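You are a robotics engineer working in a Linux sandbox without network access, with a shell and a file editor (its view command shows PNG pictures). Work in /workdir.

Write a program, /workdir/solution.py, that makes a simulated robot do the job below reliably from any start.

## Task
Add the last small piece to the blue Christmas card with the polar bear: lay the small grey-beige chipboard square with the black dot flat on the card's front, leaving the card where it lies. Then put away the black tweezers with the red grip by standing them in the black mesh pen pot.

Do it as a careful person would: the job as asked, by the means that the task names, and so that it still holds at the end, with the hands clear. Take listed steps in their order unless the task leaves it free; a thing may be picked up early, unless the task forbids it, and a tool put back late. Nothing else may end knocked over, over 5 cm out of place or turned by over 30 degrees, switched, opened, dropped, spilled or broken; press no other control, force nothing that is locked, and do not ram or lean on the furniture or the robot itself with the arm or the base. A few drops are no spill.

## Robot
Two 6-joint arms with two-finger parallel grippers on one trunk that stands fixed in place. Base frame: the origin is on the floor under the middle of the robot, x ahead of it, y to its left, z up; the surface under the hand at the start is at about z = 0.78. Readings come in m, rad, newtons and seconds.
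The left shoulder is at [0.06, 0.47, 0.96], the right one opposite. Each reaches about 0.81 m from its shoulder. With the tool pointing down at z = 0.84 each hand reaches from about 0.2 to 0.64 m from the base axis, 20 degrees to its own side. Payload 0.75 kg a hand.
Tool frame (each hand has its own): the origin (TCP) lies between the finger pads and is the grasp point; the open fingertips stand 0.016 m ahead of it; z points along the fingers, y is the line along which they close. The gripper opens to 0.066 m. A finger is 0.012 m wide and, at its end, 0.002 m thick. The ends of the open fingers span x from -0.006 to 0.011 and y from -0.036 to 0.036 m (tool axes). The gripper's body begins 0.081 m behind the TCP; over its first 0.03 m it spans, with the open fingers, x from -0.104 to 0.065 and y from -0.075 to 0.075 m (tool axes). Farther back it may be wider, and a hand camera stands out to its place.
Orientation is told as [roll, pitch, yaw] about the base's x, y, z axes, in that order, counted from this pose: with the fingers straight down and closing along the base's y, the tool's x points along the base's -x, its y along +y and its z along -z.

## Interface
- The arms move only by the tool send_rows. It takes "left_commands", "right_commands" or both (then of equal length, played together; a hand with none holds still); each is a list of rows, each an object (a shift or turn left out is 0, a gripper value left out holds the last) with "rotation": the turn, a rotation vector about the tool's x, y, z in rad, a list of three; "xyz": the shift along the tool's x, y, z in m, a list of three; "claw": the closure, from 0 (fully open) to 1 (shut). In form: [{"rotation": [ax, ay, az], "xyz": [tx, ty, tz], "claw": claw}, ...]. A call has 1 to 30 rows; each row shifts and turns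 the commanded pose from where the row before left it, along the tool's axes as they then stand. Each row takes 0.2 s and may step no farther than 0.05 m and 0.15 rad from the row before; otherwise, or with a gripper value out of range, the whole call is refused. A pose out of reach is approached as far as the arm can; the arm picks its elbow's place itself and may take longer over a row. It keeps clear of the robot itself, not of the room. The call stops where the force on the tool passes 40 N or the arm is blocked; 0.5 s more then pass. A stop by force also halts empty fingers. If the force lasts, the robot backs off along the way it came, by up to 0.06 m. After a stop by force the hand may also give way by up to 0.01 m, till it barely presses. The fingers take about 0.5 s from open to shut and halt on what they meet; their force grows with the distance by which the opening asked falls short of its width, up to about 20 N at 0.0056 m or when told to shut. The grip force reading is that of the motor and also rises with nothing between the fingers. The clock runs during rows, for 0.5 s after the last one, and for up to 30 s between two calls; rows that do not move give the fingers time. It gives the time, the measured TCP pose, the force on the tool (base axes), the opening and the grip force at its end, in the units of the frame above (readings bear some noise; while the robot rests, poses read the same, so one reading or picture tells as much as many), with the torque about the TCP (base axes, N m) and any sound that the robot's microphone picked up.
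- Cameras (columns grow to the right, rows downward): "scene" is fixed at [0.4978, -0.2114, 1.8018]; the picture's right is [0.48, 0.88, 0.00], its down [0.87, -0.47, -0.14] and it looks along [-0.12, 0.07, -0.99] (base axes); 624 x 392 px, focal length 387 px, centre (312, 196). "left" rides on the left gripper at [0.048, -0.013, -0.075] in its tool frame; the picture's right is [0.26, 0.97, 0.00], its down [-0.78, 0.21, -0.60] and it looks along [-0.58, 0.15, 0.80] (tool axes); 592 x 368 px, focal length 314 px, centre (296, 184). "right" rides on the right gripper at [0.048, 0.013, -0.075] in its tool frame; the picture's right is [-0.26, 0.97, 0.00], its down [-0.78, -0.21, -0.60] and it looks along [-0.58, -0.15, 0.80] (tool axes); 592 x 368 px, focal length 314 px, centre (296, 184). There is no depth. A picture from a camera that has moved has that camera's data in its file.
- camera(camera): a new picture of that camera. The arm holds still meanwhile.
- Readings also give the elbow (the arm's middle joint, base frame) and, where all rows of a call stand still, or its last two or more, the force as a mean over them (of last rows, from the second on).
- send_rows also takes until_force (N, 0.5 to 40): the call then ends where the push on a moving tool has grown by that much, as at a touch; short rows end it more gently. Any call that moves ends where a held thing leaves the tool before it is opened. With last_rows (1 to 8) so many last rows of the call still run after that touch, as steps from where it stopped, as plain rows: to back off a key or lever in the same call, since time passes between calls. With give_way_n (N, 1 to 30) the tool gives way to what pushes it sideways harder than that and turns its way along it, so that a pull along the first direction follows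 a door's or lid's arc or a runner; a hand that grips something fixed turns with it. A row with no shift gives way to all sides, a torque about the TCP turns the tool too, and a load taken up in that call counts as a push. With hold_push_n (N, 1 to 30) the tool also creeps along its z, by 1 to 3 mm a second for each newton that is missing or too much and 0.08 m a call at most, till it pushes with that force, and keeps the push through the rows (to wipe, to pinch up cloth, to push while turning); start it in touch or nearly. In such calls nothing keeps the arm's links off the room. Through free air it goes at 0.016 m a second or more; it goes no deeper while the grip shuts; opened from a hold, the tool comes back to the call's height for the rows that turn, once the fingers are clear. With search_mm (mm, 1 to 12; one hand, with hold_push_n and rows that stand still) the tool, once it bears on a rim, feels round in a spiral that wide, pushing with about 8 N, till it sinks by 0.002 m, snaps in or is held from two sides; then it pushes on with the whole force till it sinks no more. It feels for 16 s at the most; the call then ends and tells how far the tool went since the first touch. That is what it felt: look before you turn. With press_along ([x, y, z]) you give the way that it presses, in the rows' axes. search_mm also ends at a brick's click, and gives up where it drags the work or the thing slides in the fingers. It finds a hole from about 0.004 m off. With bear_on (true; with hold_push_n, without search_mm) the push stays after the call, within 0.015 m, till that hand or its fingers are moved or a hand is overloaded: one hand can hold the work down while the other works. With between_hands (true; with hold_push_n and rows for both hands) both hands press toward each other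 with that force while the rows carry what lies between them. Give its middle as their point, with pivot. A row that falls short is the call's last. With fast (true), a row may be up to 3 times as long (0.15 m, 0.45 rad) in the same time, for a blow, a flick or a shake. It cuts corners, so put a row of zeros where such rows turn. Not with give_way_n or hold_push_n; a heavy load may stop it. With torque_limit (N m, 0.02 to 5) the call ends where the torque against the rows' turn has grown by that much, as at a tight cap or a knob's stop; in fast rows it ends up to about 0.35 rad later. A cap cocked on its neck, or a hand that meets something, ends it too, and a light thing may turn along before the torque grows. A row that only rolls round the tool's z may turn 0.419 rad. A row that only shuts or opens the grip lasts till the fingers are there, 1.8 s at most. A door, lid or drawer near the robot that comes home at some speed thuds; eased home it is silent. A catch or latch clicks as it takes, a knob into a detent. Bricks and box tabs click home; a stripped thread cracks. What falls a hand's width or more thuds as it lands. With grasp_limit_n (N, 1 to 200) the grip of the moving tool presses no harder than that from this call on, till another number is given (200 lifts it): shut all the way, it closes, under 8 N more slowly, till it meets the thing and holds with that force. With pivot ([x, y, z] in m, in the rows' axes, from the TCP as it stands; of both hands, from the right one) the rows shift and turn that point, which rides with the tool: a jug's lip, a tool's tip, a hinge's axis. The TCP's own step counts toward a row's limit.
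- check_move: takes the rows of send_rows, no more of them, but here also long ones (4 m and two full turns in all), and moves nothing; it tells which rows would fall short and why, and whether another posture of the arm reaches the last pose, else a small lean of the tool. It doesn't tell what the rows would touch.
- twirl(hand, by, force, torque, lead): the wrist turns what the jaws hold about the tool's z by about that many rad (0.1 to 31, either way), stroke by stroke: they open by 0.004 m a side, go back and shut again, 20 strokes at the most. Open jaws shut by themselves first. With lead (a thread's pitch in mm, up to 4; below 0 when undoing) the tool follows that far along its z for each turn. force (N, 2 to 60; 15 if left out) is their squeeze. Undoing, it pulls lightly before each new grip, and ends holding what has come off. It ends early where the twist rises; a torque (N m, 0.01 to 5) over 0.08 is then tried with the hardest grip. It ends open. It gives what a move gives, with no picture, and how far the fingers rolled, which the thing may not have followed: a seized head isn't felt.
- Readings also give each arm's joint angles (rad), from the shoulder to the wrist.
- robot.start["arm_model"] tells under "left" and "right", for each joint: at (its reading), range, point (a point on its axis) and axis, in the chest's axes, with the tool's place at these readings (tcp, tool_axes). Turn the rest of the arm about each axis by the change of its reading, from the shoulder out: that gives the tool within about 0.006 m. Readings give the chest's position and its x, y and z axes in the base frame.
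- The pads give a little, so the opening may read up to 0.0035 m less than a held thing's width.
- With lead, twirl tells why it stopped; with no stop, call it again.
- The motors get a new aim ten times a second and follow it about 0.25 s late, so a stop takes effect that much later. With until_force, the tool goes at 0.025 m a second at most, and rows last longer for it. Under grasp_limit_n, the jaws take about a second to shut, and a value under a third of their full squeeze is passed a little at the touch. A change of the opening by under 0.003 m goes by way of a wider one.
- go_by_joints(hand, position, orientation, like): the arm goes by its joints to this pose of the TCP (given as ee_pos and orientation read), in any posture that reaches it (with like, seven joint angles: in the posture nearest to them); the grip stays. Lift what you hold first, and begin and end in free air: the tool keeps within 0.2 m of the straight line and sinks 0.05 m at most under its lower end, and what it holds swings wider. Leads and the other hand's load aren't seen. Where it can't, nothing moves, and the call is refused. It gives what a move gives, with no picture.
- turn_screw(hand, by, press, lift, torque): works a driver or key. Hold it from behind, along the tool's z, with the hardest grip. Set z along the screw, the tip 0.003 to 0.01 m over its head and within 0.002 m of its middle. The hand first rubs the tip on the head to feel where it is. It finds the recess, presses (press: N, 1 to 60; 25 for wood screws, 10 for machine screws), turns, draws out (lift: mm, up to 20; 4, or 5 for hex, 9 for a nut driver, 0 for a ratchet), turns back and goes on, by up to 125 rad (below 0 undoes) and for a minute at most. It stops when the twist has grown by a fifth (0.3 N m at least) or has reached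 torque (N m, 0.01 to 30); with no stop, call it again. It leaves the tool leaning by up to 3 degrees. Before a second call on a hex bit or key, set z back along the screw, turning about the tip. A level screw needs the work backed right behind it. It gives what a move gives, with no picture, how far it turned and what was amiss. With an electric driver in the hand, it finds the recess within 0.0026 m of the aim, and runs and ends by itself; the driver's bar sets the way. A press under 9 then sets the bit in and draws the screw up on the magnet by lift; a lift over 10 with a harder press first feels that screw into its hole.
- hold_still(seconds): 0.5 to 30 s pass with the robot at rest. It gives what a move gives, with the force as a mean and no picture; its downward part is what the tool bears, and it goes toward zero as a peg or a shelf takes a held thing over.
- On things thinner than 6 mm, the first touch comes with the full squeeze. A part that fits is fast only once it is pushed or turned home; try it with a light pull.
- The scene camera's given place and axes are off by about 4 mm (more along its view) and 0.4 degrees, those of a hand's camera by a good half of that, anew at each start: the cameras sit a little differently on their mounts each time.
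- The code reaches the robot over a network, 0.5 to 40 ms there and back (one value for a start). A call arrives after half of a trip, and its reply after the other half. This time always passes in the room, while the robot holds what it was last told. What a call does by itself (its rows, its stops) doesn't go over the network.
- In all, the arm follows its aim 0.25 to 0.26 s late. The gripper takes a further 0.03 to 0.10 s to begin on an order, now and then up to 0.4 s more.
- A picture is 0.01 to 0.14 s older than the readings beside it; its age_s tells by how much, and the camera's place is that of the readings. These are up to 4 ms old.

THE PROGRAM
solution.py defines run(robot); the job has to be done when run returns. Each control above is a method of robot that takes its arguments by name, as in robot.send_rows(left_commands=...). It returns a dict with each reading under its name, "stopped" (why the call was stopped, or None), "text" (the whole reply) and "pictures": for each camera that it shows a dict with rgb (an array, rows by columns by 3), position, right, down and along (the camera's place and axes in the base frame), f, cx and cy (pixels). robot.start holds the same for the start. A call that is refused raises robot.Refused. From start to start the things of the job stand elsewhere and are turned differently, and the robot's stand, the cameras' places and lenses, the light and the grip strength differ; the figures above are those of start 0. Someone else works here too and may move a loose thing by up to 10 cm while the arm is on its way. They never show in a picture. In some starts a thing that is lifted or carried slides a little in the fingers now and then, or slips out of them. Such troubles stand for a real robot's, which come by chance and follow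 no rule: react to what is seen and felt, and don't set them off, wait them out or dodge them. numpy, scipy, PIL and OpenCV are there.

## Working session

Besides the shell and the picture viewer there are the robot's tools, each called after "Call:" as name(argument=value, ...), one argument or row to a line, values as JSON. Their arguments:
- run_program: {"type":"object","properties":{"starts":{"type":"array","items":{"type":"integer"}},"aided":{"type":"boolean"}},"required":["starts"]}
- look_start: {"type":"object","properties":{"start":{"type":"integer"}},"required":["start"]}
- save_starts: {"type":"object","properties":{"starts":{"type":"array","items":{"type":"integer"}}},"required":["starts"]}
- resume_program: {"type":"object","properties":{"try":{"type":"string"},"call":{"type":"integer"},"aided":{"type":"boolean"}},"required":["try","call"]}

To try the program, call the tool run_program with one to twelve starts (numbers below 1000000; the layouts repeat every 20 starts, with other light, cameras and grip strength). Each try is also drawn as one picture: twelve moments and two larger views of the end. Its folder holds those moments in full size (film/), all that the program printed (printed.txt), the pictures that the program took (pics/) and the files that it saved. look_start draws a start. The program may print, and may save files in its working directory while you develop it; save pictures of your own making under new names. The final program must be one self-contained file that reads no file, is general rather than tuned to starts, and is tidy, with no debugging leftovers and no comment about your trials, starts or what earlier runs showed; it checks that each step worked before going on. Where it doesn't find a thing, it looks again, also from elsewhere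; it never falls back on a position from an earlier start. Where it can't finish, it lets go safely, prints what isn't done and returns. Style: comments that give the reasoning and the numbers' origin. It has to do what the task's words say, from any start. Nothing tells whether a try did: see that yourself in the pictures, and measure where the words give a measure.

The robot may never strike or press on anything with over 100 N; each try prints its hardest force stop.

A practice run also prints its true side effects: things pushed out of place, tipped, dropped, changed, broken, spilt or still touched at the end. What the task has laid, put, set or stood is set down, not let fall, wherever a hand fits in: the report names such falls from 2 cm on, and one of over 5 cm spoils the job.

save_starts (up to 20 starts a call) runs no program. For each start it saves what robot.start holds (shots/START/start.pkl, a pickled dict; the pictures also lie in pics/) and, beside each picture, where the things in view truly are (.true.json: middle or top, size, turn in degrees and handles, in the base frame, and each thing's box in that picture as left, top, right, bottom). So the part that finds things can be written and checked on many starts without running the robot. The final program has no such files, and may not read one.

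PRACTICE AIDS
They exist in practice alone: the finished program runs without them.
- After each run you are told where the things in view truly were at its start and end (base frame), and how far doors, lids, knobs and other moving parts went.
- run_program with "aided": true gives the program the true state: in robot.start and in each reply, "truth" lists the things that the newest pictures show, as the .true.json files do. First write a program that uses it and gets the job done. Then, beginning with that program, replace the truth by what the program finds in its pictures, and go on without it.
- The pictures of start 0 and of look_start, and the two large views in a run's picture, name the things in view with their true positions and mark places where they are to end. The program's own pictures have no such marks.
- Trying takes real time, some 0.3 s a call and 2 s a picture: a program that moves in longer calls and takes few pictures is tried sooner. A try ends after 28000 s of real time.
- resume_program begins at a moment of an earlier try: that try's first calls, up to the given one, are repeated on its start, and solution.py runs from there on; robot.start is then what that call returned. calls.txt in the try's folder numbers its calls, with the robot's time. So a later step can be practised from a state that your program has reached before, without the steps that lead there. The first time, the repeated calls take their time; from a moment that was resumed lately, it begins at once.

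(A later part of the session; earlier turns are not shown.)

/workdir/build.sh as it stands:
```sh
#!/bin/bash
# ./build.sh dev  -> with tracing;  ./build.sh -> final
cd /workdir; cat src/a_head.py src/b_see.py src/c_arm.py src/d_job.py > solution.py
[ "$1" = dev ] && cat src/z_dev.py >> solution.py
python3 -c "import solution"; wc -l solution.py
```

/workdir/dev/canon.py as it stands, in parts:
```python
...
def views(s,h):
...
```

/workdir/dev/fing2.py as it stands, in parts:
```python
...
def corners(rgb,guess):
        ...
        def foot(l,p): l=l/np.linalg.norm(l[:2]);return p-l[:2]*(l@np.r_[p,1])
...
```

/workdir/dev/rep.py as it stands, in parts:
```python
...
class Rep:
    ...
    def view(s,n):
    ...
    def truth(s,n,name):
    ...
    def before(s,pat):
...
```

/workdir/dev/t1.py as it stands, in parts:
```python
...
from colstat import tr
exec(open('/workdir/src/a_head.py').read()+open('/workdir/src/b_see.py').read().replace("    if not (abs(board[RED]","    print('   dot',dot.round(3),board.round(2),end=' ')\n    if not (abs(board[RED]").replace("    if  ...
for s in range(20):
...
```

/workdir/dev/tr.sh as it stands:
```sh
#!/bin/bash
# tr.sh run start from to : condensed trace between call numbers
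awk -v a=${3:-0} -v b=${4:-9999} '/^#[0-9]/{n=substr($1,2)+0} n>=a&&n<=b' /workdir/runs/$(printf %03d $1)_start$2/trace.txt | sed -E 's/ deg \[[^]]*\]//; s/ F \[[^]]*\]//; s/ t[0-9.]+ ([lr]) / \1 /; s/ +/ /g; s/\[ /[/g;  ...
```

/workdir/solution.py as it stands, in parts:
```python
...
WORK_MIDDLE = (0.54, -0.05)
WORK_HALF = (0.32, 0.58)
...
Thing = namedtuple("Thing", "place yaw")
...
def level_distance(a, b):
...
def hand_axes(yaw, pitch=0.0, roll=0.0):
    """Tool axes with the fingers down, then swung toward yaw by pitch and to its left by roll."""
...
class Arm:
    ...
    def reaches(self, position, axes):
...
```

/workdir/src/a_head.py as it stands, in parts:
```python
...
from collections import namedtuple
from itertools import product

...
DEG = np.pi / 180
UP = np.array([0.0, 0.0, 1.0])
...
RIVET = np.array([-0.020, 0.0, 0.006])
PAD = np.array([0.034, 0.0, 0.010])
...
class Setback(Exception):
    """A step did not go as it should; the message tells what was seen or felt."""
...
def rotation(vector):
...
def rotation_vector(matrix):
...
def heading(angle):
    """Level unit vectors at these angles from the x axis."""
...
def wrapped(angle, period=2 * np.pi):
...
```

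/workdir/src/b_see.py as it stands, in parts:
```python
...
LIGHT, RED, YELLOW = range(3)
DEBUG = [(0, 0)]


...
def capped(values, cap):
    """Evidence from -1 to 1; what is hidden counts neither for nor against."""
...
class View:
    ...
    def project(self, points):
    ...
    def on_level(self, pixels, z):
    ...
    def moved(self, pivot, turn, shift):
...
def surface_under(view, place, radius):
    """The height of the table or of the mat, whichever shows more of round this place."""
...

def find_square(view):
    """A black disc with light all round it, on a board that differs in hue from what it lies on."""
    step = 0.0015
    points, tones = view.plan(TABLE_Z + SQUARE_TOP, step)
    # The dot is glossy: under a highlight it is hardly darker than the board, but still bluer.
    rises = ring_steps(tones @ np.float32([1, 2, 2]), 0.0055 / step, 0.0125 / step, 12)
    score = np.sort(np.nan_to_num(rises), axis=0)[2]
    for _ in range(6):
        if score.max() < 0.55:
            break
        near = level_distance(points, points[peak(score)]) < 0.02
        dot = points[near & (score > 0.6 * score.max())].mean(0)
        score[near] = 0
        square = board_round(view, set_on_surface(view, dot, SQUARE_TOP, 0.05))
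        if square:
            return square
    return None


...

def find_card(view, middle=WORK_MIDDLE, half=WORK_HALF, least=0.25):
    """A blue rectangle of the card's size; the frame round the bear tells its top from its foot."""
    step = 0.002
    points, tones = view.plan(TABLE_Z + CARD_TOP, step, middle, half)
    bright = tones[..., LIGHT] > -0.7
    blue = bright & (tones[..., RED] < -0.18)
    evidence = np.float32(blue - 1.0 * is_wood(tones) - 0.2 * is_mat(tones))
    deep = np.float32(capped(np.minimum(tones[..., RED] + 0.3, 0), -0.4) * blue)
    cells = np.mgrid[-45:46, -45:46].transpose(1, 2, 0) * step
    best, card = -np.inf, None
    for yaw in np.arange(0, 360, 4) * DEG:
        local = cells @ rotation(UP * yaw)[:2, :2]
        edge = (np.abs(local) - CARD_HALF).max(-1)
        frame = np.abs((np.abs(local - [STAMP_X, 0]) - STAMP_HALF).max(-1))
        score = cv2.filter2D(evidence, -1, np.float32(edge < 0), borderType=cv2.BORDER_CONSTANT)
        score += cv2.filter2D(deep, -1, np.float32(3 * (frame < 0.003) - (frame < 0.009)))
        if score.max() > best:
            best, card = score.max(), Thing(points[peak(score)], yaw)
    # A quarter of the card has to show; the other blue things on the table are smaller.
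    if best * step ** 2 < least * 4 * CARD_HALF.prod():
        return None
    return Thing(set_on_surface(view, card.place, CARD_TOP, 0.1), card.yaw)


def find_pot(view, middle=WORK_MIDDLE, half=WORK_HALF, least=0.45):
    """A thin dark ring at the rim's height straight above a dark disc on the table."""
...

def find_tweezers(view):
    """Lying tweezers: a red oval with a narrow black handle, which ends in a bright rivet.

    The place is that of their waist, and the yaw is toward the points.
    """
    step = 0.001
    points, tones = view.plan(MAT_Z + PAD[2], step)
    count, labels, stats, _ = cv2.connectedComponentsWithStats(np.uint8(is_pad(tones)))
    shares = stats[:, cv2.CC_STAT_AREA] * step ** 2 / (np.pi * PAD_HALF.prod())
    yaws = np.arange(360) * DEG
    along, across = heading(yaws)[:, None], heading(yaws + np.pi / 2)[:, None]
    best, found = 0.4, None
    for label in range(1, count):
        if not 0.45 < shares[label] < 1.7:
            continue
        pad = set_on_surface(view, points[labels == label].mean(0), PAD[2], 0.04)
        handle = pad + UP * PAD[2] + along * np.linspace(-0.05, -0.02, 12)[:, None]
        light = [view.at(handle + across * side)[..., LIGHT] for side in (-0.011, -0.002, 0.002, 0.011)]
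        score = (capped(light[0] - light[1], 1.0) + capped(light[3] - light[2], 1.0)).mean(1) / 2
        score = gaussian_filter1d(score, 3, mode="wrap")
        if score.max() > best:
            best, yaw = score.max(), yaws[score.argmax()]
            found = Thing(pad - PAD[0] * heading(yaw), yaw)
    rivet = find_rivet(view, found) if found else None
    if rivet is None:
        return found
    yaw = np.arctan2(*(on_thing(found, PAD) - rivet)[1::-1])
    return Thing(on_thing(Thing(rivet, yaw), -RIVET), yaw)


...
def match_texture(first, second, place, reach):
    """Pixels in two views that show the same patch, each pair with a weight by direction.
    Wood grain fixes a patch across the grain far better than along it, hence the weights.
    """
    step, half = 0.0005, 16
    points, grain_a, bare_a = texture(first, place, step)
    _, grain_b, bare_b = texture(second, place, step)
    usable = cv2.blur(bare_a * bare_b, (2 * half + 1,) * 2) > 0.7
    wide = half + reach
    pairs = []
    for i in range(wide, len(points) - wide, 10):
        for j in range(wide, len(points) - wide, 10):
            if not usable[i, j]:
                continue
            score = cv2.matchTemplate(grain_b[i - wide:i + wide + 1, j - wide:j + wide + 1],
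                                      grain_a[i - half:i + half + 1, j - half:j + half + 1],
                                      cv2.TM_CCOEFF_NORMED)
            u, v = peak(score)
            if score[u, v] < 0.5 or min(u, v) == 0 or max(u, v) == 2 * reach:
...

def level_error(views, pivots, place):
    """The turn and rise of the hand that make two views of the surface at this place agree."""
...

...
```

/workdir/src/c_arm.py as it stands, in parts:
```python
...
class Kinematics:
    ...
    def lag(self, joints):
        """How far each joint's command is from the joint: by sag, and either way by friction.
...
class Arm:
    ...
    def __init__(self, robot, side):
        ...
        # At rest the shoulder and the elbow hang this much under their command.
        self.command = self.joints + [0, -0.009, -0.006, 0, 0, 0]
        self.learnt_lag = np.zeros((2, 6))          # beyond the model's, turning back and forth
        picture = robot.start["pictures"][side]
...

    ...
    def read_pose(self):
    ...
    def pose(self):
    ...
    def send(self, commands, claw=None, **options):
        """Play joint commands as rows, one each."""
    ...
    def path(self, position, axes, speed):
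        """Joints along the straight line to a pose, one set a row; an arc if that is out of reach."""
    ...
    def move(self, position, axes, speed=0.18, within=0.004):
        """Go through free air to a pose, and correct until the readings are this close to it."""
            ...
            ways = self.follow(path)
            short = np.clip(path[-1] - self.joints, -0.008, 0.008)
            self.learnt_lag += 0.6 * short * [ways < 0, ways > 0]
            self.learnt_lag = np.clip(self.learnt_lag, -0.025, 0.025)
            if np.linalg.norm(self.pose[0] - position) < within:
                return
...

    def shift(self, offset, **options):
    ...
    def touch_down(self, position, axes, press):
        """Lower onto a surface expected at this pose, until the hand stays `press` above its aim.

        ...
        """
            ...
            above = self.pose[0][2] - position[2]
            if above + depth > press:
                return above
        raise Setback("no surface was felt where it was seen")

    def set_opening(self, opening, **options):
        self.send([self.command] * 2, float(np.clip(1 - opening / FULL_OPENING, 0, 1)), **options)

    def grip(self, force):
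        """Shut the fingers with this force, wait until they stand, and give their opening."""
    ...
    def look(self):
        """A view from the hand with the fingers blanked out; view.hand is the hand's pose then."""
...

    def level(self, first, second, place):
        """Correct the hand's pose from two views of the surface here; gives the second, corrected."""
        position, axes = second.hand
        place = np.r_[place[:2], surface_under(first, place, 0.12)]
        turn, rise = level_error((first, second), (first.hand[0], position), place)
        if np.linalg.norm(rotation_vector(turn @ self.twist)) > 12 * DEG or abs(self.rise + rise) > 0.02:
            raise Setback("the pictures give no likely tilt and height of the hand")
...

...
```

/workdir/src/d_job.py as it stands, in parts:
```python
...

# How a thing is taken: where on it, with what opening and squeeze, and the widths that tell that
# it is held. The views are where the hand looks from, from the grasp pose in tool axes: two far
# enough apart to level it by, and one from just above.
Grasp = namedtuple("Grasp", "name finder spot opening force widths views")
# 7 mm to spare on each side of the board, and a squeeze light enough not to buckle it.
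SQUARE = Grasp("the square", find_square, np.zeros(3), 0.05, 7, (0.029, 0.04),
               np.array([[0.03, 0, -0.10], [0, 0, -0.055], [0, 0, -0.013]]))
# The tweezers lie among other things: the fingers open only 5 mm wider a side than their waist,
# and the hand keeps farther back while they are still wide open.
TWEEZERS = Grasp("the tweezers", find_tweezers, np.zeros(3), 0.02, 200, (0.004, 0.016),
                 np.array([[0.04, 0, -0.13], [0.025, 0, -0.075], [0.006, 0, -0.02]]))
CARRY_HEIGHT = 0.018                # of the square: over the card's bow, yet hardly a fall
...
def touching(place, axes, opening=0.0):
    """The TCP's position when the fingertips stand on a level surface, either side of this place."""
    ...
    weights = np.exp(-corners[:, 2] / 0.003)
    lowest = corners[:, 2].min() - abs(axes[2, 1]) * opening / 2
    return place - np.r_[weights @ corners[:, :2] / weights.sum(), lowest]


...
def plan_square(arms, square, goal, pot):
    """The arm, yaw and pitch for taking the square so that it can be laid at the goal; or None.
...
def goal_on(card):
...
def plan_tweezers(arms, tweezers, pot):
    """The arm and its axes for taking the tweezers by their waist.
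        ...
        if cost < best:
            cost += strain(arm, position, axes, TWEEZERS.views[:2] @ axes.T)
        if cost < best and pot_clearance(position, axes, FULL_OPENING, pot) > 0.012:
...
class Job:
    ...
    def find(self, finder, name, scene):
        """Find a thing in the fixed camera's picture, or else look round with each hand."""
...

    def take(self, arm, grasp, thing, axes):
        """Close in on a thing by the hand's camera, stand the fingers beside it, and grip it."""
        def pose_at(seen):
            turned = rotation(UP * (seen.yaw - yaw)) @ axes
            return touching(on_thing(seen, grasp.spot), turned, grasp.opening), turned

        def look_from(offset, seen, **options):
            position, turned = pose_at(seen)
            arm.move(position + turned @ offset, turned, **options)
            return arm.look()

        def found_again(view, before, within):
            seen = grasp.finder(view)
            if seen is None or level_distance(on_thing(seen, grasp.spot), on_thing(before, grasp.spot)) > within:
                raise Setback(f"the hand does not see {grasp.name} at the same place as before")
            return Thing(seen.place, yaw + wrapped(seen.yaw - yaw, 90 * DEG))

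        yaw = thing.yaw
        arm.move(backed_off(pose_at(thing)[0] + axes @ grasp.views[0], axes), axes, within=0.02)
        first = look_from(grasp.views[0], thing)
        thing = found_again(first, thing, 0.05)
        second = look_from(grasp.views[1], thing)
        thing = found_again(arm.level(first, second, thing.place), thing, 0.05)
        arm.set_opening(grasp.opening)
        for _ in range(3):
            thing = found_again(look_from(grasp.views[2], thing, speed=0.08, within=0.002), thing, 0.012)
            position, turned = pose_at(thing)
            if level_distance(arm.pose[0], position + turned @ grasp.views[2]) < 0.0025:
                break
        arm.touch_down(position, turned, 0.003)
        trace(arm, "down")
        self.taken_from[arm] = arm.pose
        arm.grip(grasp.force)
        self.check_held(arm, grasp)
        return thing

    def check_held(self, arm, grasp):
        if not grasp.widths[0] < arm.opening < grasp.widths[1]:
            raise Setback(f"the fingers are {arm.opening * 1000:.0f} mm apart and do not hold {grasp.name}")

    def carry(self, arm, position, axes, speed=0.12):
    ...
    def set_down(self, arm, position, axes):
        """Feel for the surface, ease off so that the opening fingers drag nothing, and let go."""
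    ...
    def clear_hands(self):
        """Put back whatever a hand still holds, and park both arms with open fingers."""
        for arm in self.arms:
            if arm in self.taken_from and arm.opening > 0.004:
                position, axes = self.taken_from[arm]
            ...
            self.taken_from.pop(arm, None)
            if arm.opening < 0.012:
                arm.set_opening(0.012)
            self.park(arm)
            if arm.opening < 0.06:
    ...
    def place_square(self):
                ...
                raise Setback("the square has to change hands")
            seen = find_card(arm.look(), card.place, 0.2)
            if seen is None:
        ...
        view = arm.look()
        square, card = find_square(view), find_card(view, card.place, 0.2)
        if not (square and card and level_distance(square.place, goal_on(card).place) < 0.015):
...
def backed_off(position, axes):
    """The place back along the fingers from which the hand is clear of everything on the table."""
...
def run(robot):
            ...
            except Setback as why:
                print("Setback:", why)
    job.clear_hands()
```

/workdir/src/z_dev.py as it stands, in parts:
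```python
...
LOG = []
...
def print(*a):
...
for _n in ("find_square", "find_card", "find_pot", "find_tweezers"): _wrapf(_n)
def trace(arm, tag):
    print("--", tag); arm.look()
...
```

```bash
cd /workdir; python3 - <<'E'
p='/workdir/src/b_see.py';s=open(p).read()
a=s.index('def level_error')
s=s[:a]+'''def level_error(views, pivots, places):
    """The turn and rise of the hand that make two views agree, which show one thing at these places."""
    # Unknowns and their likely sizes: the turn (the 2 to 6 degrees given), the rise, and the
    # far smaller turn and shift by which the error changes from one view to the other.
    spread = np.r_[[4 * DEG] * 3, 0.005, [0.25 * DEG] * 3, [0.0006] * 3]

    def corrected(x):
        return (views[0].moved(pivots[0], rotation(x[:3] + x[4:7]), UP * x[3] + x[7:]),
                views[1].moved(pivots[1], rotation(x[:3]), UP * x[3]))

    def misses(x, z, pixels_a, pixels_b, weights):
        a, b = corrected(x)
        return np.einsum("nij,nj->ni", weights, (a.on_level(pixels_a, z) - b.on_level(pixels_b, z))[:, :2])

    def fitted(x, matches, trust):
        return least_squares(lambda x: np.r_[(misses(x, *matches) * trust).ravel(), x / spread], x,
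                             x_scale=spread).x

    # The thing gives a first fit, close enough not to mistake a line of the mat's grid for the next.
    pixels = [view.project(place[None]) for view, place in zip(views, places)]
    x = fitted(np.zeros(10), (places[1][2], *pixels, np.eye(2)[None]), 1 / 0.0007)
    place = np.r_[places[1][:2], surface_under(views[0], places[0], 0.12)]
    for reach, tolerances in ((7, (2e-3, 1e-3, 4e-4)), (5, (4e-4, 2e-4)), (4, (2e-4, 1e-4))):
        matches = place[2], *match_texture(*corrected(x), place, reach)
        # Narrowing the tolerance sheds false matches and things that stand above the surface.
        for tolerance in tolerances:
            squares = (misses(x, *matches) ** 2).sum(1, keepdims=True)
            x = fitted(x, matches, tolerance / (tolerance ** 2 + squares))
    DEBUG.append((len(squares), np.sum(squares < 0.0003 ** 2), (x[4:7] / DEG).round(1), (x[7:] * 1e3).round(1)))
    if np.mean(squares < 0.0003 ** 2) < 0.4:
        raise Setback("two pictures of the table do not agree")
    return rotation(x[:3]), x[3]

'''
s=s.replace("len(points) - wide, 10)","len(points) - wide, 12)")
open(p,'w').write(s)
E
cd dev; cat > t7.py <<'E'
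from rep import *
from multiprocessing import Pool
def one(a):
    run,s=a;o=[]
    R=Rep(run,s)
    for n in R.before('[lr] level'):
        a=[k for k in R.pics if k<n][-1]
        v1=R.view(a);v2=R.view(n);f,nm=(find_tweezers,'tweezers') if v1.hand[0][0]>.5 else (find_square,'chipboard square')
        t,t2=f(v1),f(v2)
        if t is None or t2 is None: o.append(f'{s} {n} {t} {t2}');continue
        try:
            turn,rise=level_error((v1,v2),(v1.hand[0],v2.hand[0]),(t.place,t2.place));r=((rotation_vector(turn)/DEG).round(1),round(rise*1e3,1))
            c=[v.moved(v.hand[0],turn,UP*rise) for v in (v2,)];ts=[f(v) for v in c];T=R.truth(n,nm)
            r+=tuple(((x.place[:2]-T['centre'][:2])*1e3).round(1) for x in ts if x)+tuple(round(wrapped(x.yaw/DEG-T['yaw'],90),1) for x in ts if x)
        except Setback as e: r=(e,)
        o.append(' '.join(map(str,(s,n,nm[0],*DEBUG[-1],*r))))
    return '\n'.join(o)
cv2.setNumThreads(1)
print('\n'.join(Pool().map(one,[(5,s) for s in (0,1,2,3,5,7)])))
E
time python3 t7.py
```

```text
0 8 c 384 380 [0.1 0.1 0.1] [ 0.   0.3 -0.1] [-2.1 -0.5  0.4] -2.5 [-3.5  4.1] -1.8
0 36 c 374 368 [0.  0.  0.1] [-0.2  0.2 -0.2] [-2.4 -0.7  1.8] -2.8 [-3.6  3.2] -0.3
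0 67 c 400 394 [0.  0.  0.1] [ 0.2  0.2 -0.2] [-2.3 -0.6  1.7] -0.5 [-2.6  4. ] -0.1
0 101 t 191 138 [0.3 0.1 0.2] [0.  0.2 0.2] [-2.3  0.1  3.6] -2.6 [ -2.5 -33.8] -3.4
1 8 c 400 400 [-0.1  0.  -0.1] [ 0.5  0.  -0.1] [-1.4  0.9  1.1] 0.1 [-0.4 -0.5] -1.0
1 38 c 358 358 [ 0.  -0.  -0.1] [ 0.3  0.  -0.2] [-1.3  0.8  1.1] 0.4 [ 0.1 -0.5] -0.6
1 62 t 307 201 [ 0.3 -0.1  0.1] [ 0.1  0.2 -0.3] [ 3.2  4.4 -0.5] 4.0 [ -9.3 -27.9] -2.7
1 90 t 223 118 [0.4 0.  0.3] [0.3 0.5 0.1] [ 2.4  4.2 -2.1] 3.2 [ -6.2 -34.4] -3.6
1 98 t 201 114 [ 0.3 -0.1  0.2] [0.3 0.5 0.1] [ 2.7  3.9 -1.8] 2.9 [ -5.8 -33.5] -3.4
2 8 c 469 468 [-0.  -0.   0.1] [ 0.3 -0.3 -0.1] [ 0.2 -1.7 -0.7] 0.5 [0.8 3.8] 3.3
2 32 c 442 442 [-0.1  0.   0.1] [ 0.3 -0.2 -0.1] [ 0.2 -1.6 -0.8] -1.3 [-0.5  4.4] 3.4
2 57 c 451 449 [-0.  -0.   0.1] [-0.  -0.2 -0.2] [ 0.3 -1.9 -1.1] -0.7 [0.7 4.1] 2.9
2 85 t 212 147 [ 0.1 -0.1  0. ] [0.2 0.4 0. ] [ 1.6  1.9 -2.8] 3.5 [ -7.4 -25.1] -3.0
2 105 t 185 152 [ 0.1 -0.2 -0.1] [ 0.1  0.2 -0.2] [ 2.1  1.8 -2.5] 3.1 [ -7.3 -24.9] -2.8
2 124 t 242 185 [ 0.1 -0.2  0.1] [ 0.1  0.3 -0.1] [ 2.   2.  -3.1] 3.9 [ -1.8 -24.5] -3.3
3 8 c 339 283 [0.  0.2 0. ] [-0.1  0.5  0.2] [-1.5 -0.7  2.8] -1.7 [-0.3  3.2] -0.6
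3 20 c 329 290 [0.1 0.2 0. ] [-0.   0.2 -0.1] [-1.4 -1.   3.1] -3.2 [-0.   2.3] 0.0
3 33 c 345 308 [0.1 0.  0. ] [-0.  -0.1 -0.6] [-0.8 -1.5  4.1] -3.8 [0.2 2.3] 1.1
3 45 t 113 92 [0.  0.1 0. ] [0.  0.2 0.2] [-1.4  0.1  2. ] -0.6 [ -4.5 -29.8] -5.0
3 67 t 251 116 [ 0.2 -0.  -0.2] [-0.1  0.5  0.6] [-1.6 -0.9  2.6] 0.7 [ 13.  -26.5] 3.7
5 8 c 556 548 [-0.1 -0.3  0.2] [ 0.9 -1.  -0.1] [ 1.8 -2.3  0.9] 0.3 [-0.5 10.7] 7.3
5 38 c 503 501 [ 0.1 -0.3  0.2] [-0.2 -0.4 -0.6] [ 2.1 -2.1 -0.3] 1.1 [-0.6 10.3] 5.2
5 71 t 226 203 [-0.3  0.2 -0. ] [ 0.1  0.3 -0. ] [-1.8 -0.8 -1.4] 2.6 [  0.3 -31.6] -4.0
7 8 c 295 263 [0.1 0.1 0.1] [ 0.1  0.1 -0.3] [-2.4  2.4  4.6] -2.5 [-2.  -2.5] -2.0
7 38 c 263 247 [ 0.1  0.  -0.1] [ 0.1  0.1 -0.3] [-3.5  2.6  5.5] -1.1 [-1.3 -3.8] -0.4
7 65 c 281 258 [ 0.1  0.1 -0.1] [ 0.1  0.1 -0.3] [-3.3  2.7  5.2] -2.0 [-1.6 -3.2] -0.7
7 92 t 295 252 [ 0. -0.  0.] [0.1 0.4 0.1] [-0.6  0.3  1. ] 2.4 [ -5.3 -29.1] -3.1
real	0m16.982s
user	0m30.073s
sys	0m2.693s
```

```bash
cd /workdir; python3 - <<'E'
def sub(p,pairs):
    s=open(p).read()
    for a,b in pairs:
        assert s.count(a)==1,(p,a,s.count(a));s=s.replace(a,b)
    open(p,'w').write(s)
sub('src/b_see.py',[
("DEBUG = [(0, 0)]\n",""),
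("    DEBUG.append((len(squares), np.sum(squares < 0.0003 ** 2), (x[4:7] / DEG).round(1), (x[7:] * 1e3).round(1)))\n",""),
("def find_card(view, middle=WORK_MIDDLE, half=WORK_HALF, least=0.25):\n    \"\"\"A blue rectangle of the card's size; the frame round the bear tells its top from its foot.\"\"\"\n    step = 0.002\n",
'''def find_card(view, before=None):
    """A blue rectangle of the card's size; the frame round the bear tells its top from its foot.

    A quarter of it has to show, which rules out the other blue things on the table. Near where
    it was seen before, and turned much as it was, less will do.
    """
    step = 0.002
    middle, half, yaws, least = WORK_MIDDLE, WORK_HALF, np.arange(0, 360, 4) * DEG, 0.25
    if before:
        middle, half, yaws, least = before.place, 0.2, before.yaw + np.arange(-21, 22, 3) * DEG, 0.08
'''),
("    for yaw in np.arange(0, 360, 4) * DEG:\n        local","    for yaw in yaws:\n        local"),
("    # A quarter of the card has to show; the other blue things on the table are smaller.\n",""),
("        score = (capped(light[0] - light[1], 1.0) + capped(light[3] - light[2], 1.0)).mean(1) / 2\n",
"        flanks = np.hstack([light[0] - light[1], light[3] - light[2]])\n        score = capped(flanks, 1.0).sum(1) / np.maximum(np.isfinite(flanks).sum(1), 12)\n"),
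])
sub('src/c_arm.py',[
("        self.learnt_lag = np.zeros","        self.adrift = False                         # whether a stop has left the command unknown\n        self.learnt_lag = np.zeros"),
("                self.command = self.joints\n","                self.command, self.adrift = self.joints, True\n"),
('''            short = np.clip(path[-1] - self.joints, -0.008, 0.008)
            self.learnt_lag += 0.6 * short * [ways < 0, ways > 0]
            self.learnt_lag = np.clip(self.learnt_lag, -0.025, 0.025)
''','''            short = path[-1] - self.joints
            if self.adrift:
                # The arm sags after a stop; where the next move ends tells what the command is.
                self.command, self.adrift = self.command - short, False
            else:
                self.learnt_lag += 0.6 * np.clip(short, -0.008, 0.008) * [ways < 0, ways > 0]
                self.learnt_lag = np.clip(self.learnt_lag, -0.025, 0.025)
'''),
('''            if above + depth > press:
                return above
''','''            if above + depth > press:
                # Left like this, the joints would creep on and pin the fingers to the table.
                neutral = self.joints + self.model.lag(self.joints)[0] + self.learnt_lag.mean(0)
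                self.send(np.linspace(self.command, neutral, 4)[1:3])
                return self.pose[0][2] - position[2]
'''),
('''    def level(self, first, second, place):
        """Correct the hand's pose from two views of the surface here; gives the second, corrected."""
        position, axes = second.hand
        place = np.r_[place[:2], surface_under(first, place, 0.12)]
        turn, rise = level_error((first, second), (first.hand[0], position), place)
''','''    def level(self, first, second, places):
        """Correct the hand's pose from two views and a thing's place in each; gives the second anew."""
        position, axes = second.hand
        turn, rise = level_error((first, second), (first.hand[0], position), places)
'''),
])
s=open('src/d_job.py').read()
s=s.replace('"name finder spot opening','"name finder opening').replace("where on it, with what","with what")
s=s.replace("find_square, np.zeros(3), 0.05, 7,","find_square, 0.05, 10,").replace("find_tweezers, np.zeros(3), 0.02, 200, (0.004, 0.016)","find_tweezers, 0.018, 12, (0.004, 0.013)")
s=s.replace(", [0, 0, -0.013]]","]").replace(", [0.006, 0, -0.02]]","]").replace("two far\n# enough apart to level it by, and one from just above.","far enough\n# apart to level it by.")
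s=s.replace("TWEEZERS.views[:2]","TWEEZERS.views")
s=s.replace("    lowest = corners[:, 2].min() - abs(axes[2, 1]) * opening / 2\n","    # The finger's outer side stands out 2 mm beyond its inner face, and is as much wider.\n    lowest = corners[:, 2].min() - abs(axes[2, 1]) * opening / 2 - 0.002 * np.abs(axes[2, :2]).sum()\n")
a=s.index("    def take(");b=s.index("    def check_held")
s=s[:a]+'''    def take(self, arm, grasp, thing, axes):
        """Close in on a thing by the hand's camera, stand the fingers beside it, and grip it."""
        def pose_at(seen):
            turned = rotation(UP * (seen.yaw - yaw)) @ axes
            return touching(seen.place, turned, grasp.opening), turned

        def look_from(offset, seen, **options):
            position, turned = pose_at(seen)
            arm.move(position + offset, turned, **options)
            return arm.look()

        def found_again(view, before, within):
            seen = grasp.finder(view)
            if seen is None or level_distance(seen.place, before.place) > within:
                raise Setback(f"the hand does not see {grasp.name} at the same place as before")
            return Thing(seen.place, yaw + wrapped(seen.yaw - yaw, 90 * DEG))

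        yaw = thing.yaw
        far, near = grasp.views @ axes.T
        arm.move(backed_off(pose_at(thing)[0] + far, axes), axes, within=0.02)
        first = look_from(far, thing)
        thing = found_again(first, thing, 0.05)
        second = look_from(near, thing)
        second = arm.level(first, second, (thing.place, found_again(second, thing, 0.02).place))
        thing = found_again(second, thing, 0.05)
        arm.set_opening(grasp.opening)
        for _ in range(3):
            for _ in range(3):
                thing = found_again(look_from(UP * 0.012, thing, speed=0.08, within=0.002), thing, 0.012)
                if level_distance(arm.pose[0], pose_at(thing)[0]) < 0.002:
                    break
            # The touch tells the hand's height better than the pictures did, and so the thing's place.
            arm.rise -= arm.touch_down(*pose_at(thing), 0.003)
            thing = found_again(arm.look(), thing, 0.015)
            print("    off", (pose_at(thing)[1].T @ (arm.pose[0] - pose_at(thing)[0]) * 1e3).round(1))
            if level_distance(arm.pose[0], pose_at(thing)[0]) < 0.0035:
                break
        self.taken_from[arm] = arm.pose
        arm.grip(grasp.force)
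        self.check_held(arm, grasp)
        return thing

'''+s[b:]
s=s.replace("if arm in self.taken_from and arm.opening > 0.004:","if arm in self.taken_from and arm.grip(SQUARE.force) > 0.004:")
s=s.replace("find_card(arm.look(), card.place, 0.2)","find_card(arm.look(), card)").replace("find_card(view, card.place, 0.2)","find_card(view, card)")
s=s.replace("            if arm.opening < 0.012:\n                arm.set_opening(0.012)\n","            if arm.opening < 0.016:\n                arm.set_opening(0.022)\n")
open('src/d_job.py','w').write(s)
sub('src/z_dev.py',[('def trace(arm','SQUARE = SQUARE._replace(finder=find_square); TWEEZERS = TWEEZERS._replace(finder=find_tweezers)\ndef trace(arm')])
E
cat > src/z_exp.py <<'E'

def _T(name):
    for e in LOG[::-1]:
        for t in e["r"].get("truth", []):
            if t["name"] == name: return t
def _watch(arm, name, n):
    o = []
    for i in range(n):
        arm.send([arm.command] * 3); t = _T(name)
        o.append((((np.array(t["centre"]) - arm.read_pose[0]) * 1e3).round().astype(int).tolist(), t["tilt"], round(arm.opening * 1e3, 1)))
    print("    watch", *o)
def _run(robot):
    job = Job(robot); job.clear_hands()
    for force in (10, 7, 200):
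        try:
            scene = job.scene(); square = find_square(scene); job.pot = find_pot(scene)
            arm, yaw, pitch = plan_square(job.arms, square, goal_on(find_card(scene)), job.pot)
            job.take(arm, SQUARE._replace(force=force), square, hand_axes(yaw, pitch)); t0 = arm.reply["time_s"]; w = arm.opening
            try:
                arm.shift(UP * 0.015, speed=0.05); _watch(arm, "chipboard square", 8); print("sq", force, round(pitch / DEG), w, "held")
            except Setback: print("sq", force, round(pitch / DEG), w, "LOST after", round(arm.reply["time_s"] - t0, 1))
        except Setback as why: print("Setback:", why)
        try: job.clear_hands()
        except Setback as why: print("Setback:", why); job.clear_hands()
    for force in (12, 7, 200, 12):
        try:
            scene = job.scene(); tw = job.find(find_tweezers, "tw", scene); job.pot = find_pot(scene)
            arm, axes = plan_tweezers(job.arms, tw, job.pot)
            job.take(arm, TWEEZERS._replace(force=force), tw, axes); t0 = arm.reply["time_s"]; w = arm.opening, _T("tweezers")["tilt"]
            trace(arm, "gripped")
            try:
                arm.shift(UP * 0.012, speed=0.05); _watch(arm, "tweezers", 8); print("tw", force, w, "held")
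            except Setback: print("tw", force, w, "LOST after", round(arm.reply["time_s"] - t0, 1))
        except Setback as why: print("Setback:", why)
        try: job.clear_hands()
        except Setback as why: print("Setback:", why); job.clear_hands()
E
./build.sh dev; cat src/z_exp.py >> solution.py
```

```text
1157 solution.py
```

Call:
run_program(
  starts=[0,2,3,7],
  aided=true,
)

```text
start 0: the program ran to its end; ended at 284 s after 194 calls; force stops 0; side effects: pick/cap was pushed out of place; snowflake was pushed out of place; picture: runs/006_start0/film.png
truly, at the start (base frame, m): chipboard square middle [0.379, -0.01, 0.781], turned 29.0 degrees; tweezers middle [0.688, -0.189, 0.791], turned -99.0 degrees; pen pot middle [0.4, -0.276, 0.829], turned -44.0 degrees; card front middle [0.374, -0.136, 0.782], turned to -0.0 degrees (shut 0.0, open 172.0); ribbon bow middle [0.371, -0.167, 0.786], turned to -0.0 degrees (shut -4.0, open 60.0); ribbon bow middle [0.379, -0.196, 0.783], turned to -4.5 degrees (shut -9.0, open 60.0); wax pick middle [0.587, 0.013, 0.79], turned 99.0 degrees
truly, at the end (base frame, m): chipboard square middle [0.376, -0.012, 0.781], turned 29.0 degrees; tweezers middle [0.597, -0.255, 0.794], turned -66.0 degrees; pen pot middle [0.4, -0.276, 0.829], turned -44.0 degrees; card offcut middle [0.525, 0.594, 0.784], turned -95.0 degrees; card offcut middle [0.525, 0.618, 0.784], turned -91.0 degrees; scrap tray middle [0.525, 0.63, 0.792], turned -90.0 degrees; card offcut middle [0.525, 0.642, 0.784], turned -87.0 degrees; card offcut middle [0.525, 0.666, 0.784], turned -83.0 degrees
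truly, parts that move: card front turns from 0 (shut) to 172 (open) degrees: -0 at the start, -0 to -0 on the way, -0 at the end; ribbon bow turns from -4 (shut) to 60 (open) degrees: -0 at the start, -0 to -0 on the way, -0 at the end; ribbon bow turns from -9 (shut) to 60 (open) degrees: -4.5 at the start, -4.5 to -4.5 on the way, -4.5 at the end; tweezer grip turns from 0 (shut) to 4 (open) degrees: -0 at the start, -0 to 0.8 on the way, -0 at the end; sequin box lid turns from 0 (shut) to 150 (open) degrees: -0 at the start, -0 to -0 on the way, -0 at the end; ribbon bow turns from -9 (shut) to 60 (open) degrees: -4.5 at the start, -4.5 to -4.5 on the way, -4.5 at the end
sq 10 0 0.0353 LOST after 2.7
sq 7 0 0.0356 held
sq 200 0 0.0349 held
Setback: the fingers are 1 mm apart and do not hold the tweezers
tw 7 (0.0079, 9) held
tw 200 (0.0079, 7) LOST after 5.4
Setback: the right hand cannot reach [ 0.641 -0.428  0.93 ]

start 2: the program ran to its end; ended at 264 s after 175 calls; force stops 0; side effects: none; picture: runs/006_start2/film.png
truly, at the start (base frame, m): chipboard square middle [0.391, 0.155, 0.781], turned 160.0 degrees; tweezers middle [0.688, -0.189, 0.791], turned -99.0 degrees; pen pot middle [0.365, -0.376, 0.829], turned -160.0 degrees; ribbon bow middle [0.366, -0.008, 0.786], turned to -0.0 degrees (shut -4.0, open 60.0); ribbon bow middle [0.341, -0.025, 0.783], turned to -4.5 degrees (shut -9.0, open 60.0); card front middle [0.396, -0.002, 0.782], turned to -0.0 degrees (shut 0.0, open 172.0); wax pick middle [0.587, 0.013, 0.79], turned 99.0 degrees
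truly, at the end (base frame, m): chipboard square middle [0.39, 0.156, 0.781], turned 159.0 degrees; tweezers middle [0.687, -0.189, 0.791], turned -100.0 degrees; pen pot middle [0.365, -0.376, 0.829], turned -160.0 degrees; scrap tray middle [0.525, 0.63, 0.792], turned -90.0 degrees
truly, parts that move: ribbon bow turns from -4 (shut) to 60 (open) degrees: -0 at the start, -0 to -0 on the way, -0 at the end; ribbon bow turns from -9 (shut) to 60 (open) degrees: -4.5 at the start, -4.5 to -4.5 on the way, -4.5 at the end; card front turns from 0 (shut) to 172 (open) degrees: -0 at the start, -0 to -0 on the way, -0 at the end; tweezer grip turns from 0 (shut) to 4 (open) degrees: -0 at the start, -0 to -0 on the way, -0 at the end; sequin box lid turns from 0 (shut) to 150 (open) degrees: -0 at the start, -0 to -0 on the way, -0 at the end; ribbon bow turns from -4 (shut) to 60 (open) degrees: -0 at the start, -0 to -0 on the way, -0 at the end
sq 10 0 0.0354 held
sq 7 0 0.0356 held
sq 200 0 0.0348 held
Setback: the hand does not see the tweezers at the same place as before
Setback: the hand does not see the tweezers at the same place as before
Setback: the hand does not see the tweezers at the same place as before
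Setback: the hand does not see the tweezers at the same place as before

start 3: the program ran to its end; ended at 221 s after 139 calls; force stops 0; side effects: tweezers was dropped, not set down; picture: runs/006_start3/film.png
truly, at the start (base frame, m): chipboard square middle [0.383, 0.049, 0.781], turned -1.0 degrees; tweezers middle [0.688, -0.189, 0.791], turned -99.0 degrees; pen pot middle [0.321, -0.287, 0.829], turned -111.0 degrees; card front middle [0.388, -0.069, 0.782], turned to -0.0 degrees (shut 0.0, open 172.0); ribbon bow middle [0.419, -0.066, 0.786], turned to -0.0 degrees (shut -4.0, open 60.0); ribbon bow middle [0.446, -0.051, 0.783], turned to -4.5 degrees (shut -9.0, open 60.0); wax pick middle [0.587, 0.013, 0.79], turned 99.0 degrees
truly, at the end (base frame, m): chipboard square middle [0.383, 0.049, 0.781], turned -1.0 degrees; tweezers middle [0.265, -0.463, 0.788], turned 158.0 degrees; pen pot middle [0.321, -0.287, 0.829], turned -111.0 degrees; tweezer grip middle [0.256, -0.465, 0.787], turned to -0.0 degrees (shut 0.0, open 4.0); card offcut middle [0.525, 0.594, 0.784], turned -95.0 degrees; card offcut middle [0.525, 0.618, 0.784], turned -91.0 degrees; scrap tray middle [0.525, 0.63, 0.792], turned -90.0 degrees; card offcut middle [0.525, 0.642, 0.784], turned -87.0 degrees; card offcut middle [0.525, 0.666, 0.784], turned -83.0 degrees
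truly, parts that move: card front turns from 0 (shut) to 172 (open) degrees: -0 at the start, -0 to -0 on the way, -0 at the end; ribbon bow turns from -4 (shut) to 60 (open) degrees: -0 at the start, -0 to -0 on the way, -0 at the end; ribbon bow turns from -9 (shut) to 60 (open) degrees: -4.5 at the start, -4.5 to -4.5 on the way, -4.5 at the end; tweezer grip turns from 0 (shut) to 4 (open) degrees: -0 at the start, -0 to 2.8 on the way, -0 at the end; sequin box lid turns from 0 (shut) to 150 (open) degrees: -0 at the start, -0 to -0 on the way, -0 at the end; ribbon bow turns from -9 (shut) to 60 (open) degrees: -4.5 at the start, -4.5 to -4.5 on the way, -4.5 at the end
Setback: the hand does not see the square at the same place as before
Setback: the hand does not see the square at the same place as before
Setback: the hand does not see the square at the same place as before
tw 12 (0.009, 7) LOST after 1.3
Setback: the fingers are 0 mm apart and do not hold the tweezers
Setback: the hand does not see the tweezers at the same place as before
Setback: no camera shows tw

start 7: the program ran to its end; ended at 189 s after 127 calls; force stops 0; side effects: none; picture: runs/006_start7/film.png
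truly, at the start (base frame, m): chipboard square middle [0.41, 0.149, 0.781], turned -99.0 degrees; tweezers middle [0.688, -0.139, 0.791], turned -99.0 degrees; pen pot middle [0.324, -0.271, 0.829], turned -122.0 degrees; ribbon bow middle [0.355, -0.04, 0.783], turned to -4.5 degrees (shut -9.0, open 60.0); ribbon bow middle [0.385, -0.04, 0.786], turned to -0.0 degrees (shut -4.0, open 60.0); card front middle [0.413, -0.053, 0.782], turned to -0.0 degrees (shut 0.0, open 172.0); wax pick middle [0.587, 0.063, 0.79], turned 99.0 degrees; pointed paper snowflake middle [0.608, -0.28, 0.786], turned -82.0 degrees
truly, at the end (base frame, m): chipboard square middle [0.409, 0.148, 0.781], turned -99.0 degrees; tweezers middle [0.578, -0.303, 0.795], turned -63.0 degrees; pen pot middle [0.324, -0.271, 0.829], turned -122.0 degrees; card offcut middle [0.525, 0.644, 0.784], turned -95.0 degrees; card offcut middle [0.525, 0.668, 0.784], turned -91.0 degrees; scrap tray middle [0.525, 0.68, 0.792], turned -90.0 degrees
truly, parts that move: ribbon bow turns from -9 (shut) to 60 (open) degrees: -4.5 at the start, -4.5 to -4.5 on the way, -4.5 at the end; ribbon bow turns from -4 (shut) to 60 (open) degrees: -0 at the start, -0 to -0 on the way, -0 at the end; card front turns from 0 (shut) to 172 (open) degrees: -0 at the start, -0 to -0 on the way, -0 at the end; tweezer grip turns from 0 (shut) to 4 (open) degrees: -0 at the start, -0 to 0.2 on the way, -0 at the end; sequin box lid turns from 0 (shut) to 150 (open) degrees: -0 at the start, -0 to -0 on the way, -0 at the end
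sq 10 20 0.0323 held
sq 7 20 0.0323 held
sq 200 20 0.032 LOST after 1.5
Setback: the fingers are 0 mm apart and do not hold the tweezers
Setback: the right hand cannot reach [ 0.629 -0.484  0.93 ]
Setback: the right hand cannot reach [ 0.632 -0.479  0.93 ]
Setback: the right hand cannot reach [ 0.632 -0.479  0.93 ]
```

```bash
cd /workdir; for s in 0 3 7; do echo "== $s"; dev/tr.sh 6 $s | awk '/r touch_down to \[\.[67]/&&k<1{k++; c=22} c>0&&!/look|^--|grip |find_/{print; } c>0{c--}' | head -13 | cut -c1-130; done; grep -h watch runs/006_start[07]/trace.txt | cut -c1-220; echo; dev/tr.sh 6 2 | grep -B7 -m1 "Setback"; dev/tr.sh 6 3 | grep -B6 -m1 "Setback"
```

```text
== 0
#114(2) r touch_down to [.682 -.223 .807] err [0.9 -0. 2.4] w17.6/0.0 
 off [-1.8 -1.9 1.8]
#116(1) r open w0.7/6.7 tweezers[.689, -.184, .794] y-98.0 t71
#117(1) r open w0.7/6.4 tweezers[.688, -.184, .794] y-97.0 t73
Setback: the fingers are 1 mm apart and do not hold the tweezers
#118(1) r open w0.7/6.6 
#119(1) r open w21.2/0.1 tweezers[.683, -.183, .794] y-100.0 t53
#120(1) r mv [.631 -.300 0.93 ] err [-1.1 0.8 -3.6] w21.6/0.1 tweezers[.616, -.268, .791] y-89.0 t0
#121(1) r mv [.249 -0.52 1.0999] err [-1.6 2.7 -2.9] w21.6/0.1 
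#122(1) r open w65.9/0.1 
#124(1) r mv [.573 -.446 0.93 ] err [1.1 0.2 0.9] w65.9/0.1 
#125(1) r mv [.586 -.416 .888] err [-1.6 0.6 -2.4] w65.9/0.1 
#127(1) r mv [.610 -.360 .853] err [-0.4 0.2 2.6] w65.9/0.0 
== 3
#62(2) r touch_down to [.680 -.218 .807] err [3.3 -0. 2.5] w17.8/0.0 tweezers[0.69, -.189, 0.79] y-96.0 t0
 off [-1.7 -0.3 1.3]
#64(1) r open w9.1/18.5 tweezers[.692, -.188, .792] y-93.0 t7
#65(1) r open w9.0/18.2 
#67(1) r mv [.683 -.218 .819] err [-1.2 0.8 -3.7] w0.0/23.9 ! tweezers[.694, -.183, 0.79] y-89.0 t0
tw 12 (.009, 7) LOST after 1.3
#68(1) r open w0.0/23.1 
#69(1) r open w22.0/0.1 
#70(1) r mv [.633 -.292 0.93 ] err [4.1 -0.8 14.9] w22.0/0.0 
#71(1) r mv [.250 -.520 1.1 ] err [-0.4 0.9 3.1] w22.0/0.1 
#72(1) r open w65.8/0.0 
#74(1) r mv [.625 -.356 0.93 ] err [-4.1 -2. -2.5] w65.8/0.1 
#77(3) r mv [.647 -.323 .884] err [-0.9 0.3 -0.9] w65.8/0.1 
== 7
#113(2) r touch_down to [.677 -.170 .808 ] err [0.7 -0.4 2.6] w18.4/0.1 
 off [-1.6 -1.9 1.9]
#115(1) r open w6.2/11.4 tweezers[0.69, -.136, .792] y-100.0 t12
#116(1) r open w0.8/9.2 tweezers[.687, -.136, .794] y-97.0 t67
#117(1) r open w0.3/21.9 tweezers[.685, -.136, .794] y-96.0 t71
#118(1) r open w0.3/22.3 tweezers[.685, -.136, .794] y-95.0 t71
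Setback: the fingers are 0 mm apart and do not hold the tweezers
#119(1) r open w0.3/21.6 
#120(1) r open w22.1/0.0 tweezers[0.68, -.134, .794] y-98.0 t51
#121(1) r mv [.619 -.248 0.93 ] err [0.2 0.8 -0.6] w22.2/0.0 tweezers[.619, -.211, 0.91] y-99.0 t55
#122(1) r mv [.249 -.520 1.1 ] err [-2.2 3. 1. ] w22.2/0.0 tweezers[.578, -.303, .795] y-63.0 t180
#123(1) r open w65.9/0.1 
#124(0) r mv [.628 -.483 0.93 ] err [-381.2 -33.5 170.9] w65.9/0.1 ! 
    watch ([-1, -6, -17], 0, 35.6) ([-1, -6, -17], 0, 35.6) ([-1, -6, -17], 1, 35.6) ([-1, -6, -17], 1, 35.6) ([-1, -6, -17], 1, 35.6) ([-1, -6, -17], 1, 35.6) ([-1, -6, -17], 1, 35.6) ([-1, -6, -17], 1, 35.6)
    watch ([-2, -6, -16], 1, 34.9) ([-3, -7, -17], 0, 34.9) ([-3, -7, -16], 0, 34.9) ([-3, -7, -17], 0, 34.9) ([-2, -7, -16], 0, 34.9) ([-2, -6, -16], 0, 34.9) ([-2, -6, -16], 0, 34.9) ([-2, -7, -16], 0, 34.9)
    watch ([3, 42, -18], 12, 7.6) ([3, 42, -19], 12, 7.6) ([3, 42, -19], 12, 7.6) ([3, 42, -18], 12, 7.6) ([3, 42, -19], 12, 7.6) ([3, 42, -19], 12, 7.6) ([3, 42, -18], 13, 7.6) ([3, 42, -18], 13, 7.6)
    watch ([-2, 6, -19], 0, 32.3) ([-2, 5, -19], 0, 32.3) ([-2, 5, -18], 0, 32.3) ([-2, 5, -19], 0, 32.3) ([-2, 6, -18], 0, 32.3) ([-2, 5, -19], 0, 32.3) ([-1, 5, -19], 0, 32.3) ([-1, 5, -18], 0, 32.3)
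    watch ([-1, 5, -19], 0, 32.3) ([0, 4, -19], 0, 32.3) ([-1, 4, -18], 0, 32.3) ([-1, 5, -19], 0, 32.3) ([-1, 5, -18], 0, 32.3) ([-1, 4, -19], 0, 32.3) ([0, 4, -19], 1, 32.3) ([0, 4, -18], 1, 32.3)

#116(1) r open w18.2/0.1 
#117(1) r mv [.675 -.216 .819] err [0.3 -0.6 -0.9] w18.2/0.1 
#118(1) r look w18.2/0.1 
 find_tweezers [681.1 -215.7 786. ] y77.3
#120(2) r touch_down to [.676 -.217 .807] err [0.6 1.3 1.4] w18.5/1.3 
#121(1) r look w18.5/1.3 
 find_tweezers [691.9 -148.7 786. ] y264.0
Setback: the hand does not see the tweezers at the same place as before
#10(1) r mv [.383 .052 .810] err [-1.1 0.1 -0.4] w50.1/0.2 
#11(1) r look w50.1/0.2 
 find_square [383.2 50.8 780. ] y-0.4
#14(3) r touch_down to [.383 .051 .798] err [-0.1 1.3 -1.8] w50.1/0.0 
#15(1) r look w50.1/0.0 
 find_square None
Setback: the hand does not see the square at the same place as before
```

```bash
cd /workdir; cat > dev/sub.py <<'E'
def sub(p,pairs):
    p='/workdir/src/'+p;s=open(p).read()
    for a,b in pairs:
        assert s.count(a)==1,(p,a,s.count(a));s=s.replace(a,b)
    open(p,'w').write(s)
E
cd dev; python3 - <<'E'
from sub import sub
sub('b_see.py',[
("def find_square(view):","def find_square(view, before=None):"),
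("def find_tweezers(view):","def find_tweezers(view, before=None):"),
("    yaws = np.arange(360) * DEG\n","    yaws = before.yaw + np.arange(-25, 26) * DEG if before else np.arange(360) * DEG\n"),
("if not 0.45 < shares[label] < 1.7:","if not 0.35 < shares[label] < 2.5:"),
])
sub('d_job.py',[
("seen = grasp.finder(view)","seen = grasp.finder(view, before)"),
("            thing = found_again(arm.look(), thing, 0.015)\n","            with suppress(Setback):\n                thing = found_again(arm.look(), thing, 0.015)\n"),
("            if arm.opening < 0.016:\n                arm.set_opening(0.022)\n","            if arm.opening < 0.016:\n                arm.set_opening(0.02)\n                arm.shift(UP * 0.003, speed=0.03)\n                arm.set_opening(0.032)\n                arm.shift(UP * 0.025, speed=0.03)\n"),
])
sub('a_head.py',[("from itertools","from contextlib import suppress\nfrom itertools")])
E
cd ..; python3 - <<'E'
s=open('/workdir/src/z_exp.py').read()
s=s[:s.index('def _run')]+'''
VAR = [(30, 35, 0, 15, 12), (36, 35, 6, 8, 12), (30, 45, 0, 8, 200), (22, 35, 0, 15, 12), (36, 35, 13, 0, 12), (30, 40, 6, 6, 200), (50, 35, 15, 0, 200), (22, 45, 0, 8, 200)]
def _run(robot):
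    job = Job(robot); job.clear_hands(); arm = job.arms[1]; home = None
    k0 = int(robot.start["left_ee_pos"][0] * 1e4) % 4 * 2
    for k in range(8):
        d, pitch, roll, skew, force = v = VAR[(k + k0) % 8]
        RIVET[0], PAD[0] = -d / 1e3, 0.054 - d / 1e3
        try:
            scene = job.scene(); tw = find_tweezers(scene); job.pot = find_pot(scene)
            if tw is None: break
            T0 = _T("tweezers"); home = home or T0
            axes = hand_axes(tw.yaw - skew * DEG, pitch * DEG, -roll * DEG)
            job.take(arm, TWEEZERS._replace(force=force, opening=0.02 if d < 25 else 0.023 if d < 40 else 0.027, widths=(0.004, 0.02)), tw, axes)
            t0 = arm.reply["time_s"]; T = _T("tweezers"); w = round(arm.opening * 1e3, 1), T["tilt"], T["yaw"] - T0["yaw"]
            trace(arm, "gripped"); p0, a0 = arm.pose
            try:
                arm.move(p0 + [-0.012, -0.012, 0.007], rotation(UP * (T0["yaw"] - T["yaw"]) * DEG * .5) @ a0, speed=0.05); _watch(arm, "tweezers", 6); T = _T("tweezers")
                print("v", v, w, "held", round(arm.opening * 1e3, 1), T["tilt"])
                turn = rotation(UP * (home["yaw"] - T["yaw"]) * DEG); p, a = arm.pose
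                p = np.r_[(home["centre"] + turn @ (p - T["centre"]))[:2], p0[2]]; a = turn @ a
                for r in range(16):
                    a2 = rotation(-heading(tw.yaw) * r * DEG) @ a
                    if arm.reaches(p + [.005, 0, 0], a2): break
                arm.grip(5); job.taken_from[arm] = p + UP * .001, a2
                job.set_down(arm, *job.taken_from[arm])
            except Setback as why: print("v", v, w, "LOST after", round(arm.reply["time_s"] - t0, 1), str(why)[:40])
        except Setback as why: print("v", v, why)
        try: job.clear_hands()
        except Setback as why: print("Setback:", why); job.clear_hands()
'''
open('/workdir/src/z_exp.py','w').write(s)
E
./build.sh dev; cat src/z_exp.py >> solution.py
```

```text
1162 solution.py
```

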